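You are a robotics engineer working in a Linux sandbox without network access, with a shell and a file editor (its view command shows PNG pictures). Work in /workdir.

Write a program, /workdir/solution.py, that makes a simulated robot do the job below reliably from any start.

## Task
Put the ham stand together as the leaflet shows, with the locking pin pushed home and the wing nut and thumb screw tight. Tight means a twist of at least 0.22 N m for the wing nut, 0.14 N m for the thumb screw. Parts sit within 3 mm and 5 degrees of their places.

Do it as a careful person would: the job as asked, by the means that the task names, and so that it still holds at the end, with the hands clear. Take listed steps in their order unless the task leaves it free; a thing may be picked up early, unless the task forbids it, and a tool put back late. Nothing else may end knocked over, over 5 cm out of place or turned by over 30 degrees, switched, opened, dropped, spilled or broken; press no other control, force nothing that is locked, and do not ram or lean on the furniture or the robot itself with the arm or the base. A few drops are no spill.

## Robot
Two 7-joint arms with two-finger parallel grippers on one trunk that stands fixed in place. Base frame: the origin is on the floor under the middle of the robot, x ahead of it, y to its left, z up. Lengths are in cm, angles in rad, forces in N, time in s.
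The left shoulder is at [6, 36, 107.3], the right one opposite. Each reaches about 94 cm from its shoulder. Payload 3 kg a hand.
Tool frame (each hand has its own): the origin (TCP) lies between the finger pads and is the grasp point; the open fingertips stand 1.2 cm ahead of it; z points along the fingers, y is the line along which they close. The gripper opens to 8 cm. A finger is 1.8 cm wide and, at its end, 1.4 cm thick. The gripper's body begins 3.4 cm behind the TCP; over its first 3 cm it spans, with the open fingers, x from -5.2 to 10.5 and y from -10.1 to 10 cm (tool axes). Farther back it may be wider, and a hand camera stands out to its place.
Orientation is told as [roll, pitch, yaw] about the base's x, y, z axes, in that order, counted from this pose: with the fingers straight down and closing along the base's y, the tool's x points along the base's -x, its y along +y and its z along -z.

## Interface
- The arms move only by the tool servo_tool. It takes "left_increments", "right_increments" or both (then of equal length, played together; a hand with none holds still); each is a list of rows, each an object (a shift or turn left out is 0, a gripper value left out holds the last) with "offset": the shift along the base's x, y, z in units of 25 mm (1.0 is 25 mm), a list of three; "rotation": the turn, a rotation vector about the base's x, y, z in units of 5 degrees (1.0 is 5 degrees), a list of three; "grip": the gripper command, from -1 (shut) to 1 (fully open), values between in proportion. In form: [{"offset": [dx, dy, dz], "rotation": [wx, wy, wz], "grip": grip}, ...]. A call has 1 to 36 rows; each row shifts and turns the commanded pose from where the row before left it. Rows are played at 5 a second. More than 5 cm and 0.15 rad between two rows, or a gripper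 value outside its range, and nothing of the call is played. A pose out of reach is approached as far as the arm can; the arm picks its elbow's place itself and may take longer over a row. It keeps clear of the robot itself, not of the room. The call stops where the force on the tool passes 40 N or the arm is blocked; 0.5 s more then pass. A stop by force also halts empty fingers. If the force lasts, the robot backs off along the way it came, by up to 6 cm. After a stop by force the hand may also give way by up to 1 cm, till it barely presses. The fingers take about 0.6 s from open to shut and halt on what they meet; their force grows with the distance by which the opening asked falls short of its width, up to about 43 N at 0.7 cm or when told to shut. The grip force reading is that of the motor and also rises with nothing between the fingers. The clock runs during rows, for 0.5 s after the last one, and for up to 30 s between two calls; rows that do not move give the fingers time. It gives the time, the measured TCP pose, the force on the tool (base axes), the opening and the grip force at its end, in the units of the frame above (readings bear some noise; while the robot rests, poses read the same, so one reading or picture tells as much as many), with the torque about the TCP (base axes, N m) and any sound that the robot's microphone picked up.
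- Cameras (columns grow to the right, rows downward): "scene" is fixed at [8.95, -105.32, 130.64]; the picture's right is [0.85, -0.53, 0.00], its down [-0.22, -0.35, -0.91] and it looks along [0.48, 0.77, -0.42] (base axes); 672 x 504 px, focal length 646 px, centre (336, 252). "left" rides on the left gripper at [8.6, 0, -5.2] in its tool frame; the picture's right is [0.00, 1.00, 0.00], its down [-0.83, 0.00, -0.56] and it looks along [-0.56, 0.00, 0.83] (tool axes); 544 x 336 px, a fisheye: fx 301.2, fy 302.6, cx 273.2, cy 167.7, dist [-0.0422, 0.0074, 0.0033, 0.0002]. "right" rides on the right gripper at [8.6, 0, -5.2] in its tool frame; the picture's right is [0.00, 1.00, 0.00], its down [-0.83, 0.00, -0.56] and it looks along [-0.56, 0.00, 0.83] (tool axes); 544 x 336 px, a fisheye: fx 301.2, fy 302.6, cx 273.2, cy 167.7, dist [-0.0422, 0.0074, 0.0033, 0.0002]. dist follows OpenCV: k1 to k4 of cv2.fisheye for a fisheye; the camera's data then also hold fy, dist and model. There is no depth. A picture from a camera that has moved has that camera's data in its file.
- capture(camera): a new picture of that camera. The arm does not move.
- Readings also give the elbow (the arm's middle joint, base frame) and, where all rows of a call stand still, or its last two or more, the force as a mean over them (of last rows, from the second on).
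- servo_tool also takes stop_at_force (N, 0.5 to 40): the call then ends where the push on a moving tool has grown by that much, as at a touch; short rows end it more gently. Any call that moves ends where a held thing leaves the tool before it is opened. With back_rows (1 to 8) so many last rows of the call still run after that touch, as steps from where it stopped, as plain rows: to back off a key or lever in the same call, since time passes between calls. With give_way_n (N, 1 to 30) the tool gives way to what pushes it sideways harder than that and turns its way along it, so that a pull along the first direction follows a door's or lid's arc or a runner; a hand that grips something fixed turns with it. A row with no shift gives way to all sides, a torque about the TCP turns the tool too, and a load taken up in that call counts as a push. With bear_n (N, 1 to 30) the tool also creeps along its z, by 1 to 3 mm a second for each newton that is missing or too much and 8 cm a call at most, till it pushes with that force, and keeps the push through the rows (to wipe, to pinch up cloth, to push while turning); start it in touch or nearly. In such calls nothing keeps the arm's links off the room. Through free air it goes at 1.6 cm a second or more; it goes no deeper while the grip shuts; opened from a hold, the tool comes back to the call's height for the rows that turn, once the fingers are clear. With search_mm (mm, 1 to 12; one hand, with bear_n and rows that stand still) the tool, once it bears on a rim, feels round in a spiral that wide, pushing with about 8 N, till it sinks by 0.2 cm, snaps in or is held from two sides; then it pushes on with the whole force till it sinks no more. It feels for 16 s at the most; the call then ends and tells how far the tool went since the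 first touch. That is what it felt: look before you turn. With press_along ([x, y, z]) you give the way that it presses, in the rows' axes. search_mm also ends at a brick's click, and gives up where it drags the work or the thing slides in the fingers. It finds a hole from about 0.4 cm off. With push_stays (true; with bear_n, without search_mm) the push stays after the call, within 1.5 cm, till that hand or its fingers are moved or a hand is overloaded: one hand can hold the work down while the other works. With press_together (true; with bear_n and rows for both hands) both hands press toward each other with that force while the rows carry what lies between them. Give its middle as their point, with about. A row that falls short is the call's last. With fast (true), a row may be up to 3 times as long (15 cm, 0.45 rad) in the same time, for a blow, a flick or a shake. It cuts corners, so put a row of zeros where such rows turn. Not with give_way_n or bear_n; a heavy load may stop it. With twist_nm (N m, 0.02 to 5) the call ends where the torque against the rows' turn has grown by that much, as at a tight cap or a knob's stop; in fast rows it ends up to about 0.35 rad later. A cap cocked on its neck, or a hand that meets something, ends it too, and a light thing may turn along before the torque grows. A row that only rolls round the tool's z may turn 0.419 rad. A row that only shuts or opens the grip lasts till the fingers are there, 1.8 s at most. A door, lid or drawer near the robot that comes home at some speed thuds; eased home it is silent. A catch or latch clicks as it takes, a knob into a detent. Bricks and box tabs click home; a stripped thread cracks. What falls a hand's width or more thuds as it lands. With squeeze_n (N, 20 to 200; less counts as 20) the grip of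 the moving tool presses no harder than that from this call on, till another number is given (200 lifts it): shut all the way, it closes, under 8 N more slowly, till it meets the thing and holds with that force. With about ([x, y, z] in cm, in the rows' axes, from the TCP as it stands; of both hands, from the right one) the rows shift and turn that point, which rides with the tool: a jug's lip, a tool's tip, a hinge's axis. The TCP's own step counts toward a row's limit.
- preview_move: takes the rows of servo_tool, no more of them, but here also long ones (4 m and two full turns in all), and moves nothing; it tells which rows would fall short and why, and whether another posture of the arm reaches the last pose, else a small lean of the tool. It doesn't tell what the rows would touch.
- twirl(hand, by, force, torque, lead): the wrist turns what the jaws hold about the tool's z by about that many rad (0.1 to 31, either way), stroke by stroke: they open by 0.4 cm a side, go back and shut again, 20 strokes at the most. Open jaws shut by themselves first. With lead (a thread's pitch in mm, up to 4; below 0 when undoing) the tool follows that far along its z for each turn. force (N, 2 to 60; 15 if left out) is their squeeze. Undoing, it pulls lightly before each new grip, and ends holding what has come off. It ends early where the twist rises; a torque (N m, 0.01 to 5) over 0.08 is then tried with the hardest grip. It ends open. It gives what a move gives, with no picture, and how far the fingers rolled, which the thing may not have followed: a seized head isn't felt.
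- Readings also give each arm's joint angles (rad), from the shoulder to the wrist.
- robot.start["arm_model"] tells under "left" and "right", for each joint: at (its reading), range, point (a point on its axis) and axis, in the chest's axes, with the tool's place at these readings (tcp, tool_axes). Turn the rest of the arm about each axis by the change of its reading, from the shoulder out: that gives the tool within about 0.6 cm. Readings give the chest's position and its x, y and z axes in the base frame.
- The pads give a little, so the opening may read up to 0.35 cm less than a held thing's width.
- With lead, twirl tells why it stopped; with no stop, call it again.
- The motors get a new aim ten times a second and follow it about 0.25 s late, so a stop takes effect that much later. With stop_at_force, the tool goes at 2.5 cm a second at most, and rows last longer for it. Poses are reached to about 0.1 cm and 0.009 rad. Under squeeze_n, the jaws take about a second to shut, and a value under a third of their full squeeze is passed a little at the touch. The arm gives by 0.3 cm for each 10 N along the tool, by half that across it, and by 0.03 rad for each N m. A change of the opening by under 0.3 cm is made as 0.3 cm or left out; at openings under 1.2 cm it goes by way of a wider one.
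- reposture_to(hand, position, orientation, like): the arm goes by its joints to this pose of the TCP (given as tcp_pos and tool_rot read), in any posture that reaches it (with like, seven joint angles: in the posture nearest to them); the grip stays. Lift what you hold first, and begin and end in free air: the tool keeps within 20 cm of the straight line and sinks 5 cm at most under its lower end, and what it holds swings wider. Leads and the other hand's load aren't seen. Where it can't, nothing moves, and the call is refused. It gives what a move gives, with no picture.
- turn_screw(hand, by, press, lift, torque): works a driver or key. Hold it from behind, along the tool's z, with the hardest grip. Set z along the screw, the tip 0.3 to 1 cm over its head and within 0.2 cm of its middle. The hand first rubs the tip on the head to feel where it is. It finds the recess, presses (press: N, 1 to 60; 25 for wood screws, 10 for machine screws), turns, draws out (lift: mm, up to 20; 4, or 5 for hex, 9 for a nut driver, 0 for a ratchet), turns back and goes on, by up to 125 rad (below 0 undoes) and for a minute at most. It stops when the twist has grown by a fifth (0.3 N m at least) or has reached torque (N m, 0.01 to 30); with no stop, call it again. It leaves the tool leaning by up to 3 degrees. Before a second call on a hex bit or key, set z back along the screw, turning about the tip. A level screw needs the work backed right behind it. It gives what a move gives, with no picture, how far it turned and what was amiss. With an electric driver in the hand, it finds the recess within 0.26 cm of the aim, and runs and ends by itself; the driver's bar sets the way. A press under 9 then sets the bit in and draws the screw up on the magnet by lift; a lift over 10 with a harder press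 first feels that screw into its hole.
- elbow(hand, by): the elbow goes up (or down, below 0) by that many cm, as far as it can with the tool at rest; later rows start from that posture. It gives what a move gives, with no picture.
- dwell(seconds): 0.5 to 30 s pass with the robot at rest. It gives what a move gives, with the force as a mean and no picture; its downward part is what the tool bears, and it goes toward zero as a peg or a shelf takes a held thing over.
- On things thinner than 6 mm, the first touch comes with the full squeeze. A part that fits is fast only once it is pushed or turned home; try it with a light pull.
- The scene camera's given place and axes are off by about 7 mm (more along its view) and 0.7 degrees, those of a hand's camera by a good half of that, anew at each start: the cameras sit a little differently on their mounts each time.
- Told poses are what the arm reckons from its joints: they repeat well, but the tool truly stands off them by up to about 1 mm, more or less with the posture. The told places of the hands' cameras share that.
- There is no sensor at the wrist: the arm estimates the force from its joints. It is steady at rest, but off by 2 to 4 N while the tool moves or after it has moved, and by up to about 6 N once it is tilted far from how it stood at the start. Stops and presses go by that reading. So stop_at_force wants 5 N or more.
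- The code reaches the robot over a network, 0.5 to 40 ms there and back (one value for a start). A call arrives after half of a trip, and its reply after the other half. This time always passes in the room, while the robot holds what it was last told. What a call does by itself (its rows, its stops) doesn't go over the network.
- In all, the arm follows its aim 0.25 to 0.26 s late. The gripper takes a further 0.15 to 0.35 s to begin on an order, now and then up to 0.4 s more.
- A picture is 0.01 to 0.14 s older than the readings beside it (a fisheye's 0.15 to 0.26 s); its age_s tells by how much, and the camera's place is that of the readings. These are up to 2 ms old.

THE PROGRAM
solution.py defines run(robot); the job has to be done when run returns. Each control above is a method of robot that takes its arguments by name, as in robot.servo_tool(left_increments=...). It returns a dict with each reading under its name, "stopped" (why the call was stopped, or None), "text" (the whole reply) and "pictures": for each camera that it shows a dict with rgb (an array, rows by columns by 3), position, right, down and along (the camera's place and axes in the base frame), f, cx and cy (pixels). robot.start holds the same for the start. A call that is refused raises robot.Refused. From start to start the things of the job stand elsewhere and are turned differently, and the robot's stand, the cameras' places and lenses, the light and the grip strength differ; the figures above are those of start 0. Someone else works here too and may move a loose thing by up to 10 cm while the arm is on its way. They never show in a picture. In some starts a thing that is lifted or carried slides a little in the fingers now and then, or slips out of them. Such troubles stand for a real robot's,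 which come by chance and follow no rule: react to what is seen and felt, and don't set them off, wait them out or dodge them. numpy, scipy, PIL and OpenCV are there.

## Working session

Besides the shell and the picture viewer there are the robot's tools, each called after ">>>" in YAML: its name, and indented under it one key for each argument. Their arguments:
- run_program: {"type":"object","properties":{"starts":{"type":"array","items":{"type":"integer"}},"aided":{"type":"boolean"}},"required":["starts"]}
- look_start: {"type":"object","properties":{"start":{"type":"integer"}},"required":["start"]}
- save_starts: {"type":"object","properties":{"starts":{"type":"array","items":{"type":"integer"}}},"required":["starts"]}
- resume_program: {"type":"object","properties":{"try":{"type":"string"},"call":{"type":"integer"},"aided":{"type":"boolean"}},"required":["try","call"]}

Start 0 reads:
clock: 0.0
left_tcp_pos: [47.26, 26.42, 107.89]
left_tool_rot: [0.0, -0.002, -0.002]
left_contact_force: [0.0, 0.0, 0.0]
left_wrist_torque: [0.0, 0.0, 0.0]
left_grip_width: 8.0
left_finger_force: 0.0
left_joint angles: [0.086, -0.386, 0.133, 2.452, 0.056, 1.072, 0.18]
left_elbow: [1.59, 35.3, 139.7]
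right_tcp_pos: [40.67, -5.45, 110.11]
right_tool_rot: [0.0, 0.0, 0.0]
right_contact_force: [0.0, 0.0, 0.0]
right_wrist_torque: [0.0, 0.0, 0.0]
right_grip_width: 8.0
right_finger_force: 0.0
right_joint angles: [0.565, -0.283, 0.147, 2.297, 0.045, 1.126, 0.686]
right_elbow: [4.49, -35.5, 139.89]
chest position: [0.0, 0.0, 107.31]
chest axes: [[1.0, 0.0, 0.0], [0.0, 1.0, 0.0], [0.0, 0.0, 1.0]]
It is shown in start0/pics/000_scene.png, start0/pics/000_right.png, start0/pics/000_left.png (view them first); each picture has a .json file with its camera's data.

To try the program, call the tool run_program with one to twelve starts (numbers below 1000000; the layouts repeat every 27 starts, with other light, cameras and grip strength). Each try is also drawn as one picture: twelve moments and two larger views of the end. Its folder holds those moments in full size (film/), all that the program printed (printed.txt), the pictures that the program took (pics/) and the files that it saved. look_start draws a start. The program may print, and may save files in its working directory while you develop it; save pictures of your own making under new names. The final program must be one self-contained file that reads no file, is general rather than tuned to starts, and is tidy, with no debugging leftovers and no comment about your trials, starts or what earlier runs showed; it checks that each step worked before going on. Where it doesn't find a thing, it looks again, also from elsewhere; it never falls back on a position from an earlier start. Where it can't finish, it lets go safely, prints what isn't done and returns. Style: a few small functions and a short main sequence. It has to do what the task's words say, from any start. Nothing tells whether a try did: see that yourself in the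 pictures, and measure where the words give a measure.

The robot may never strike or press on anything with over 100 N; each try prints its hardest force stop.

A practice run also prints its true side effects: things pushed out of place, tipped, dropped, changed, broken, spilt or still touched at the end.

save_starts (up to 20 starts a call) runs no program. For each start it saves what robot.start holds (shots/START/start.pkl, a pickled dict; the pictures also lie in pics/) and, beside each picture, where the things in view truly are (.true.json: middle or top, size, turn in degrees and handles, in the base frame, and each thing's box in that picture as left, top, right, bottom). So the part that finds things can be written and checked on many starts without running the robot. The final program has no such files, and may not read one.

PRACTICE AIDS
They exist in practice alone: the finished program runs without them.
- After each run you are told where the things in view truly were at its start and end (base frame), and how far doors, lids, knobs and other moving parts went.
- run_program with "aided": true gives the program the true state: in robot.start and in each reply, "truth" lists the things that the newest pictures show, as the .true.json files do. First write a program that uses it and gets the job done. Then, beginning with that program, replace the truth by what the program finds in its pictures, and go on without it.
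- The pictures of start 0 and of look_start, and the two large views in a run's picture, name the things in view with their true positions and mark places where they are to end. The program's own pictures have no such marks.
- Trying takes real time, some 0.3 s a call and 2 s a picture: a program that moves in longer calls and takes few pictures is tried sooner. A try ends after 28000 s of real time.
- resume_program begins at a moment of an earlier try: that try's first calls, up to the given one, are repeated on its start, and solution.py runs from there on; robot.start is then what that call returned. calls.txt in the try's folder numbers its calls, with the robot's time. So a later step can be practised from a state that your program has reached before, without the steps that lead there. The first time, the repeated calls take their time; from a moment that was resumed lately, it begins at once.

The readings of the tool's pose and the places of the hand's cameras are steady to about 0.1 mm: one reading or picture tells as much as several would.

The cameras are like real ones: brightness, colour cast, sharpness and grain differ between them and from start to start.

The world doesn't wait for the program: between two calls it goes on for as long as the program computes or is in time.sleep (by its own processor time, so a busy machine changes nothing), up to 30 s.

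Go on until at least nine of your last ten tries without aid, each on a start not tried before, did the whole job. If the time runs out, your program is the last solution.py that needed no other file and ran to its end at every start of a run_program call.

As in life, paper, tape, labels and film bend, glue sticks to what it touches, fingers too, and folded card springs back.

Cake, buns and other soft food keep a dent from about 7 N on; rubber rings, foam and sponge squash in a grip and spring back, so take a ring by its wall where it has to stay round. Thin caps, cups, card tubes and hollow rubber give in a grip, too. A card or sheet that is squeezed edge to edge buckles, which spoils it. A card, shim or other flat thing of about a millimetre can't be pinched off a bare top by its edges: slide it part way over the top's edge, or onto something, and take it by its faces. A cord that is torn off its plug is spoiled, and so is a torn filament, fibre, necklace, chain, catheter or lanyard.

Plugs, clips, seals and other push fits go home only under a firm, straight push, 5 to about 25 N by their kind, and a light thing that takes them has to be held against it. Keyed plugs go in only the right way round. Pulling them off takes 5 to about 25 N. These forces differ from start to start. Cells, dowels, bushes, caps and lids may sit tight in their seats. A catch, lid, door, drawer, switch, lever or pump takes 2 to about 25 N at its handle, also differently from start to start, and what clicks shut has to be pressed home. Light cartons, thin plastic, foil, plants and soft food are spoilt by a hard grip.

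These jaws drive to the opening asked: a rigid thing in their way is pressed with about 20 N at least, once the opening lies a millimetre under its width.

```bash
cd /workdir; ls -laR . | head -50; cat start0/pics/*.json; nproc; free -g; python3 -V
```

```text
.:
total 16
drwxr-xr-x  4 agent agent 4096 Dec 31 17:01 .
drwxr-xr-x 22 root  root  4096 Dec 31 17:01 ..
drwxr-xr-x  2 agent agent 4096 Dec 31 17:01 pics
drwxr-xr-x  3 agent agent 4096 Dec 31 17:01 start0

./pics:
total 8
drwxr-xr-x 2 agent agent 4096 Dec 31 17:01 .
drwxr-xr-x 4 agent agent 4096 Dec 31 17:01 ..

./start0:
total 12
drwxr-xr-x 3 agent agent 4096 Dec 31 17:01 .
drwxr-xr-x 4 agent agent 4096 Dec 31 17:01 ..
drwxr-xr-x 2 agent agent 4096 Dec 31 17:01 pics

./start0/pics:
total 1132
drwxr-xr-x 2 agent agent   4096 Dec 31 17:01 .
drwxr-xr-x 3 agent agent   4096 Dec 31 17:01 ..
-rw-r--r-- 1 agent agent    270 Jan  1  1970 000_left.json
-rw-r--r-- 1 agent agent 273590 Jan  1  1970 000_left.png
-rw-r--r-- 1 agent agent    268 Jan  1  1970 000_right.json
-rw-r--r-- 1 agent agent 248740 Jan  1  1970 000_right.png
-rw-r--r-- 1 agent agent    197 Jan  1  1970 000_scene.json
-rw-r--r-- 1 agent agent 611022 Jan  1  1970 000_scene.png
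{"position": [38.5, 26.38, 112.98], "right": [0.0029, 1.0, -0.0013], "down": [0.8256, -0.0018, 0.5643], "along": [0.5643, -0.0028, -0.8256], "f": 301.2, "cx": 273.2, "cy": 167.7, "fy": 302.6, "dist": [-0.0422, 0.0074, 0.0033, 0.0002], "model": "fisheye", "age_s": 0.203}{"position": [31.98, -5.44, 115.36], "right": [0.0005, 1.0, -0.0016], "down": [0.8264, 0.0005, 0.563], "along": [0.563, -0.0016, -0.8264], "f": 301.2, "cx": 273.2, "cy": 167.7, "fy": 302.6, "dist": [-0.0422, 0.0074, 0.0033, 0.0002], "model": "fisheye", "age_s": 0.231}{"position": [8.95, -105.32, 130.64], "right": [0.8472, -0.5313, 0.0], "down": [-0.2222, -0.3543, -0.9084], "along": [0.4826, 0.7695, -0.4182], "f": 646.5, "cx": 336.0, "cy": 252.0, "age_s": 0.102}2
               total        used        free      shared  buff/cache   available
Mem:               3           0           3           0           0           3
Swap:              0           0           0
Python 3.13.15
```

View /workdir/start0/pics/000_scene.png

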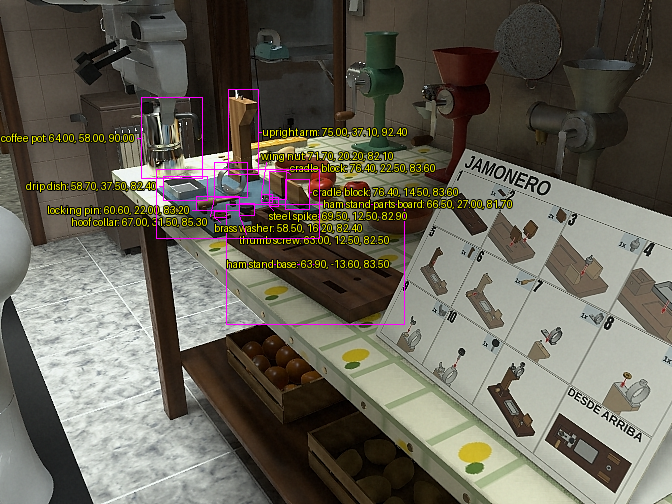

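View /workdir/start0/pics/000_right.png

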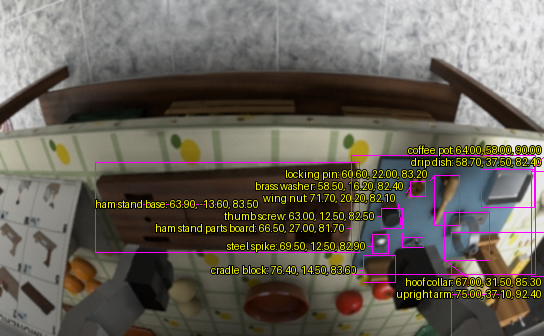

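View /workdir/start0/pics/000_left.png

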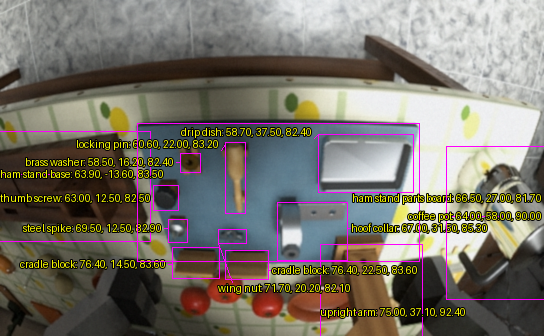

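>>> save_starts:
  starts: [0,1,2,3,4,5,6,7,8,9,10,11,12,13,14,15,16,17,18,19]

```text
shots/0: start.pkl, pics/000_scene.true.json, pics/000_right.true.json, pics/000_left.true.json
shots/1: start.pkl, pics/000_scene.true.json, pics/000_right.true.json, pics/000_left.true.json
shots/2: start.pkl, pics/000_scene.true.json, pics/000_right.true.json, pics/000_left.true.json
shots/3: start.pkl, pics/000_scene.true.json, pics/000_right.true.json, pics/000_left.true.json
shots/4: start.pkl, pics/000_scene.true.json, pics/000_right.true.json, pics/000_left.true.json
shots/5: start.pkl, pics/000_scene.true.json, pics/000_right.true.json, pics/000_left.true.json
shots/6: start.pkl, pics/000_scene.true.json, pics/000_right.true.json, pics/000_left.true.json
shots/7: start.pkl, pics/000_scene.true.json, pics/000_right.true.json, pics/000_left.true.json
shots/8: start.pkl, pics/000_scene.true.json, pics/000_right.true.json, pics/000_left.true.json
shots/9: start.pkl, pics/000_scene.true.json, pics/000_right.true.json, pics/000_left.true.json
shots/10: start.pkl, pics/000_scene.true.json, pics/000_right.true.json, pics/000_left.true.json
shots/11: start.pkl, pics/000_scene.true.json, pics/000_right.true.json, pics/000_left.true.json
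shots/12: start.pkl, pics/000_scene.true.json, pics/000_right.true.json, pics/000_left.true.json
shots/13: start.pkl, pics/000_scene.true.json, pics/000_right.true.json, pics/000_left.true.json
shots/14: start.pkl, pics/000_scene.true.json, pics/000_right.true.json, pics/000_left.true.json
shots/15: start.pkl, pics/000_scene.true.json, pics/000_right.true.json, pics/000_left.true.json
shots/16: start.pkl, pics/000_scene.true.json, pics/000_right.true.json, pics/000_left.true.json
shots/17: start.pkl, pics/000_scene.true.json, pics/000_right.true.json, pics/000_left.true.json
shots/18: start.pkl, pics/000_scene.true.json, pics/000_right.true.json, pics/000_left.true.json
shots/19: start.pkl, pics/000_scene.true.json, pics/000_right.true.json, pics/000_left.true.json
```

>>> look_start:
  start: 1

```text
clock: 0.0
left_tcp_pos: [52.27, 8.66, 113.67]
left_tool_rot: [0.0, 0.0, 0.0]
left_contact_force: [0.0, 0.0, 0.0]
left_wrist_torque: [0.0, 0.0, 0.0]
left_grip_width: 8.0
left_finger_force: 0.1
left_joint angles: [0.403, -0.072, 0.127, 1.981, 0.01, 1.23, 0.525]
left_elbow: [11.0, 32.7, 139.39]
right_tcp_pos: [49.33, -36.5, 113.82]
right_tool_rot: [0.0, 0.0, 0.0]
right_contact_force: [0.0, 0.0, 0.0]
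right_wrist_torque: [0.0, 0.0, 0.0]
right_grip_width: 8.0
right_finger_force: 0.0
right_joint angles: [-0.014, -0.391, 0.002, 2.304, 0.002, 1.229, -0.012]
right_elbow: [1.6, -35.91, 139.7]
chest position: [0.0, 0.0, 107.3]
chest axes: [[1.0, 0.0, 0.0], [0.0, 1.0, 0.0], [0.0, 0.0, 1.0]]
pictures: runs/002_start1/pics/000_scene.png, runs/002_start1/pics/000_right.png, runs/002_start1/pics/000_left.png
```

```bash
cd /workdir; ls shots/0/pics; cat shots/0/pics/000_scene.true.json; echo; python3 -c "
import pickle
d=pickle.load(open('shots/0/start.pkl','rb'))
for k,v in d.items():
    if k=='pictures':
        for c,p in v.items(): print(c,{a:(b if a!='rgb' else b.shape) for a,b in p.items()})
    else: print(k,repr(v))
"; pip list 2>/dev/null
```

```text
000_left.json
000_left.png
000_left.true.json
000_right.json
000_right.png
000_right.true.json
000_scene.json
000_scene.png
000_scene.true.json
{"time_s": 0.0, "things": [{"name": "ham stand base", "centre": [63.9, -13.6, 83.5], "size": [40.0, 15.0, 7.0], "yaw": -86.0, "tilt": 0, "foot_top_z": [80.0, 87.0], "box": [226, 204, 404, 324]}, {"name": "upright arm", "centre": [75.0, 37.1, 92.4], "size": [9.7, 3.0, 22.1], "yaw": -90.0, "tilt": 0, "foot_top_z": [81.4, 103.5], "box": [228, 89, 258, 174]}, {"name": "locking pin", "centre": [60.6, 22.0, 83.2], "size": [2.0, 9.7, 2.0], "yaw": -90.0, "tilt": 0, "foot_top_z": [82.2, 84.2], "box": [196, 196, 239, 210]}, {"name": "cradle block", "centre": [76.4, 22.5, 83.6], "size": [6.0, 2.6, 6.2], "yaw": -90.0, "tilt": 0, "foot_top_z": [80.5, 86.7], "box": [269, 171, 286, 199]}, {"name": "cradle block", "centre": [76.4, 14.5, 83.6], "size": [6.0, 2.6, 6.2], "yaw": -90.0, "tilt": 0, "foot_top_z": [80.5, 86.7], "box": [285, 179, 309, 209]}, {"name": "steel spike", "centre": [69.5, 12.5,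 82.9], "size": [2.4, 2.4, 4.6], "yaw": -90.0, "tilt": 0, "foot_top_z": [80.6, 85.2], "box": [269, 197, 278, 206]}, {"name": "drip dish", "centre": [58.7, 37.5, 82.4], "size": [11.0, 7.0, 2.0], "yaw": -90.0, "tilt": 0, "foot_top_z": [81.4, 83.4], "box": [163, 176, 207, 200]}, {"name": "hoof collar", "centre": [67.0, 31.5, 85.3], "size": [9.5, 6.7, 7.9], "yaw": -90.0, "tilt": 0, "foot_top_z": [81.4, 89.3], "box": [214, 162, 247, 197]}, {"name": "brass washer", "centre": [58.5, 16.2, 82.4], "size": [2.5, 2.5, 0.4], "yaw": -90.0, "tilt": 0, "foot_top_z": [82.2, 82.6], "box": [214, 211, 226, 217]}, {"name": "wing nut", "centre": [71.7, 20.2, 82.1], "size": [4.0, 1.9, 2.3], "yaw": 88.0, "tilt": 118, "foot_top_z": [80.7, 83.5], "box": [261, 194, 272, 202]}, {"name": "thumb screw", "centre": [63.0, 12.5, 82.5], "size": [3.0, 3.0, 4.2], "yaw": -90.0, "tilt": 0, "foot_top_z": [80.4, 84.6], "box": [239, 203, 254, 215]}, {"name": "ham stand parts board", "centre": [66.5, 27.0, 81.7], "size": [35.0, 25.0, 3.4], "yaw": -90.0, "tilt": 0, "foot_top_z": [80.0, 83.4], "box": [156, 169, 319, 238]}, {"name": "coffee pot", "centre": [64.0, 58.0, 90.0], "size": [15.4, 10.0, 20.0], "yaw": -40.0, "tilt": 0, "foot_top_z": [80.0, 100.0], "handles": [[69.3, 53.5, 92.0]], "box": [141, 97, 202, 178]}]}
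stopped None
text 'clock: 0.0\nleft_tcp_pos: [47.26, 26.42, 107.89]\nleft_tool_rot: [0.0, -0.002, -0.002]\nleft_contact_force: [0.0, 0.0, 0.0]\nleft_wrist_torque: [0.0, 0.0, 0.0]\nleft_grip_width: 8.0\nleft_finger_force: 0.0\nleft_joint angles: [0.086, -0.386, 0.133, 2.452, 0.056, 1.072, 0.18]\nleft_elbow: [1.59, 35.3, 139.7]\nright_tcp_pos: [40.67, -5.45, 110.11]\nright_tool_rot: [0.0, 0.0, 0.0]\nright_contact_force: [0.0, 0.0, 0.0]\nright_wrist_torque: [0.0, 0.0, 0.0]\nright_grip_width: 8.0\nright_finger_force: 0.0\nright_joint angles: [0.565, -0.283, 0.147, 2.297, 0.045, 1.126, 0.686]\nright_elbow: [4.49, -35.5, 139.89]\nchest position: [0.0, 0.0, 107.31]\nchest axes: [[1.0, 0.0, 0.0], [0.0, 1.0, 0.0], [0.0, 0.0, 1.0]]'
clock 0.0
left_tcp_pos [47.26, 26.42, 107.89]
left_tool_rot [0.0, -0.002, -0.002]
left_contact_force [0.0, 0.0, 0.0]
left_wrist_torque [0.0, 0.0, 0.0]
left_grip_width 8.0
left_finger_force 0.0
left_joint angles [0.086, -0.386, 0.133, 2.452, 0.056, 1.072, 0.18]
left_elbow [1.59, 35.3, 139.7]
right_tcp_pos [40.67, -5.45, 110.11]
right_tool_rot [0.0, 0.0, 0.0]
right_contact_force [0.0, 0.0, 0.0]
right_wrist_torque [0.0, 0.0, 0.0]
right_grip_width 8.0
right_finger_force 0.0
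right_joint angles [0.565, -0.283, 0.147, 2.297, 0.045, 1.126, 0.686]
right_elbow [4.49, -35.5, 139.89]
chest position [0.0, 0.0, 107.31]
chest axes [[1.0, 0.0, 0.0], [0.0, 1.0, 0.0], [0.0, 0.0, 1.0]]
scene {'position': array([   8.95, -105.32,  130.64]), 'right': array([ 0.8472, -0.5313,  0.    ]), 'down': array([-0.2222, -0.3543, -0.9084]), 'along': array([ 0.4826,  0.7695, -0.4182]), 'f': 646.5, 'cx': 336.0, 'cy': 252.0, 'age_s': 0.102, 'rgb': (504, 672, 3)}
right {'position': array([ 31.98,  -5.44, 115.36]), 'right': array([ 5.0e-04,  1.0e+00, -1.6e-03]), 'down': array([8.264e-01, 5.000e-04, 5.630e-01]), 'along': array([ 0.563 , -0.0016, -0.8264]), 'f': 301.2, 'cx': 273.2, 'cy': 167.7, 'fy': 302.6, 'dist': array([-0.0422,  0.0074,  0.0033,  0.0002]), 'model': 'fisheye', 'age_s': 0.231, 'rgb': (336, 544, 3)}
left {'position': array([ 38.5 ,  26.38, 112.98]), 'right': array([ 0.0029,  1.    , -0.0013]), 'down': array([ 0.8256, -0.0018,  0.5643]), 'along': array([ 0.5643, -0.0028, -0.8256]), 'f': 301.2, 'cx': 273.2, 'cy': 167.7, 'fy': 302.6, 'dist': array([-0.0422,  0.0074,  0.0033,  0.0002]), 'model': 'fisheye', 'age_s': 0.203, 'rgb': (336, 544, 3)}
arm_model {'left': {'at': [0.08535, -0.38607, 0.13299, 2.45219, 0.05637, 1.07216, 0.17942], 'range': [[-2.86234, 2.86234], [-1.72788, 1.72788], [-2.86234, 2.86234], [0.10472, 3.03687], [-2.86234, 2.86234], [-0.57596, 3.12414], [-3.64774, 2.07694]], 'point': [[6.0, 36.0, 0.0], [6.0, 36.0, 0.0], [-5.86, 37.01, 29.27], [1.6, 35.28, 32.35], [38.57, 28.02, 21.26], [38.57, 28.02, 21.26], [47.24, 26.43, 10.57]], 'axis': [[0.0, 0.0, -1.0], [0.0852, 0.9964, 0.0], [0.3752, -0.0321, -0.9264], [0.2068, 0.9771, 0.0499], [-0.8643, 0.1586, 0.4774], [0.1807, 0.9835, 0.0004], [-0.0011, -0.0002, 1.0]], 'slides': [False, False, False, False,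 False, False, False], 'tcp': [47.25, 26.43, 0.57], 'tool_axes': [[-1.0, 0.0022, -0.0011], [0.0022, 1.0, 0.0002], [0.0011, 0.0002, -1.0]]}, 'right': {'at': [0.56479, -0.28309, 0.14626, 2.29633, 0.04503, 1.12591, 0.68522], 'range': [[-2.86234, 2.86234], [-1.72788, 1.72788], [-2.86234, 2.86234], [0.10472, 3.03687], [-2.86234, 2.86234], [-0.57596, 3.12414], [-3.64774, 2.07694]], 'point': [[6.0, -36.0, 0.0], [6.0, -36.0, 0.0], [-1.45, -40.72, 30.34], [4.52, -35.51, 32.62], [33.86, -11.03, 23.53], [33.86, -11.03, 23.53], [40.67, -5.46, 12.83]], 'axis': [[0.0, 0.0, 1.0], [-0.5352, 0.8447, 0.0], [-0.2359, -0.1495, 0.9602], [-0.6477, 0.7608, -0.0407], [0.6985, 0.5716, -0.4305], [-0.6333, 0.7739, -0.0001], [0.0, -0.0001, -1.0]], 'slides': [False, False, False, False, False, False, False], 'tcp': [40.67, -5.46, 2.83], 'tool_axes': [[-1.0, -0.0005, 0.0], [-0.0005, 1.0, -0.0001], [0.0, -0.0001, -1.0]]}}
```

View /workdir/shots/0/pics/000_scene.png

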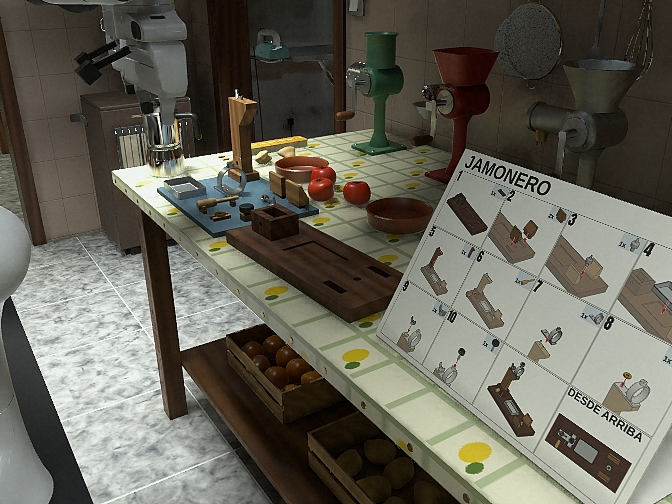

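View /workdir/runs/002_start1/pics/000_scene.png

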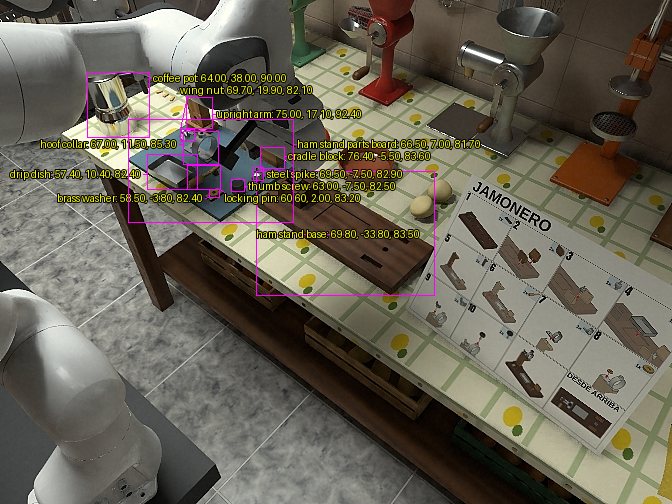

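>>> save_starts:
  starts: [20,21,22,23,24,25,26,27,28,29,30,31,32,33,34,35,36,37,38,39]

```text
shots/20: start.pkl, pics/000_scene.true.json, pics/000_right.true.json, pics/000_left.true.json
shots/21: start.pkl, pics/000_scene.true.json, pics/000_right.true.json, pics/000_left.true.json
shots/22: start.pkl, pics/000_scene.true.json, pics/000_right.true.json, pics/000_left.true.json
shots/23: start.pkl, pics/000_scene.true.json, pics/000_right.true.json, pics/000_left.true.json
shots/24: start.pkl, pics/000_scene.true.json, pics/000_right.true.json, pics/000_left.true.json
shots/25: start.pkl, pics/000_scene.true.json, pics/000_right.true.json, pics/000_left.true.json
shots/26: start.pkl, pics/000_scene.true.json, pics/000_right.true.json, pics/000_left.true.json
shots/27: start.pkl, pics/000_scene.true.json, pics/000_right.true.json, pics/000_left.true.json
shots/28: start.pkl, pics/000_scene.true.json, pics/000_right.true.json, pics/000_left.true.json
shots/29: start.pkl, pics/000_scene.true.json, pics/000_right.true.json, pics/000_left.true.json
shots/30: start.pkl, pics/000_scene.true.json, pics/000_right.true.json, pics/000_left.true.json
shots/31: start.pkl, pics/000_scene.true.json, pics/000_right.true.json, pics/000_left.true.json
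shots/32: start.pkl, pics/000_scene.true.json, pics/000_right.true.json, pics/000_left.true.json
shots/33: start.pkl, pics/000_scene.true.json, pics/000_right.true.json, pics/000_left.true.json
shots/34: start.pkl, pics/000_scene.true.json, pics/000_right.true.json, pics/000_left.true.json
shots/35: start.pkl, pics/000_scene.true.json, pics/000_right.true.json, pics/000_left.true.json
shots/36: start.pkl, pics/000_scene.true.json, pics/000_right.true.json, pics/000_left.true.json
shots/37: start.pkl, pics/000_scene.true.json, pics/000_right.true.json, pics/000_left.true.json
shots/38: start.pkl, pics/000_scene.true.json, pics/000_right.true.json, pics/000_left.true.json
shots/39: start.pkl, pics/000_scene.true.json, pics/000_right.true.json, pics/000_left.true.json
```

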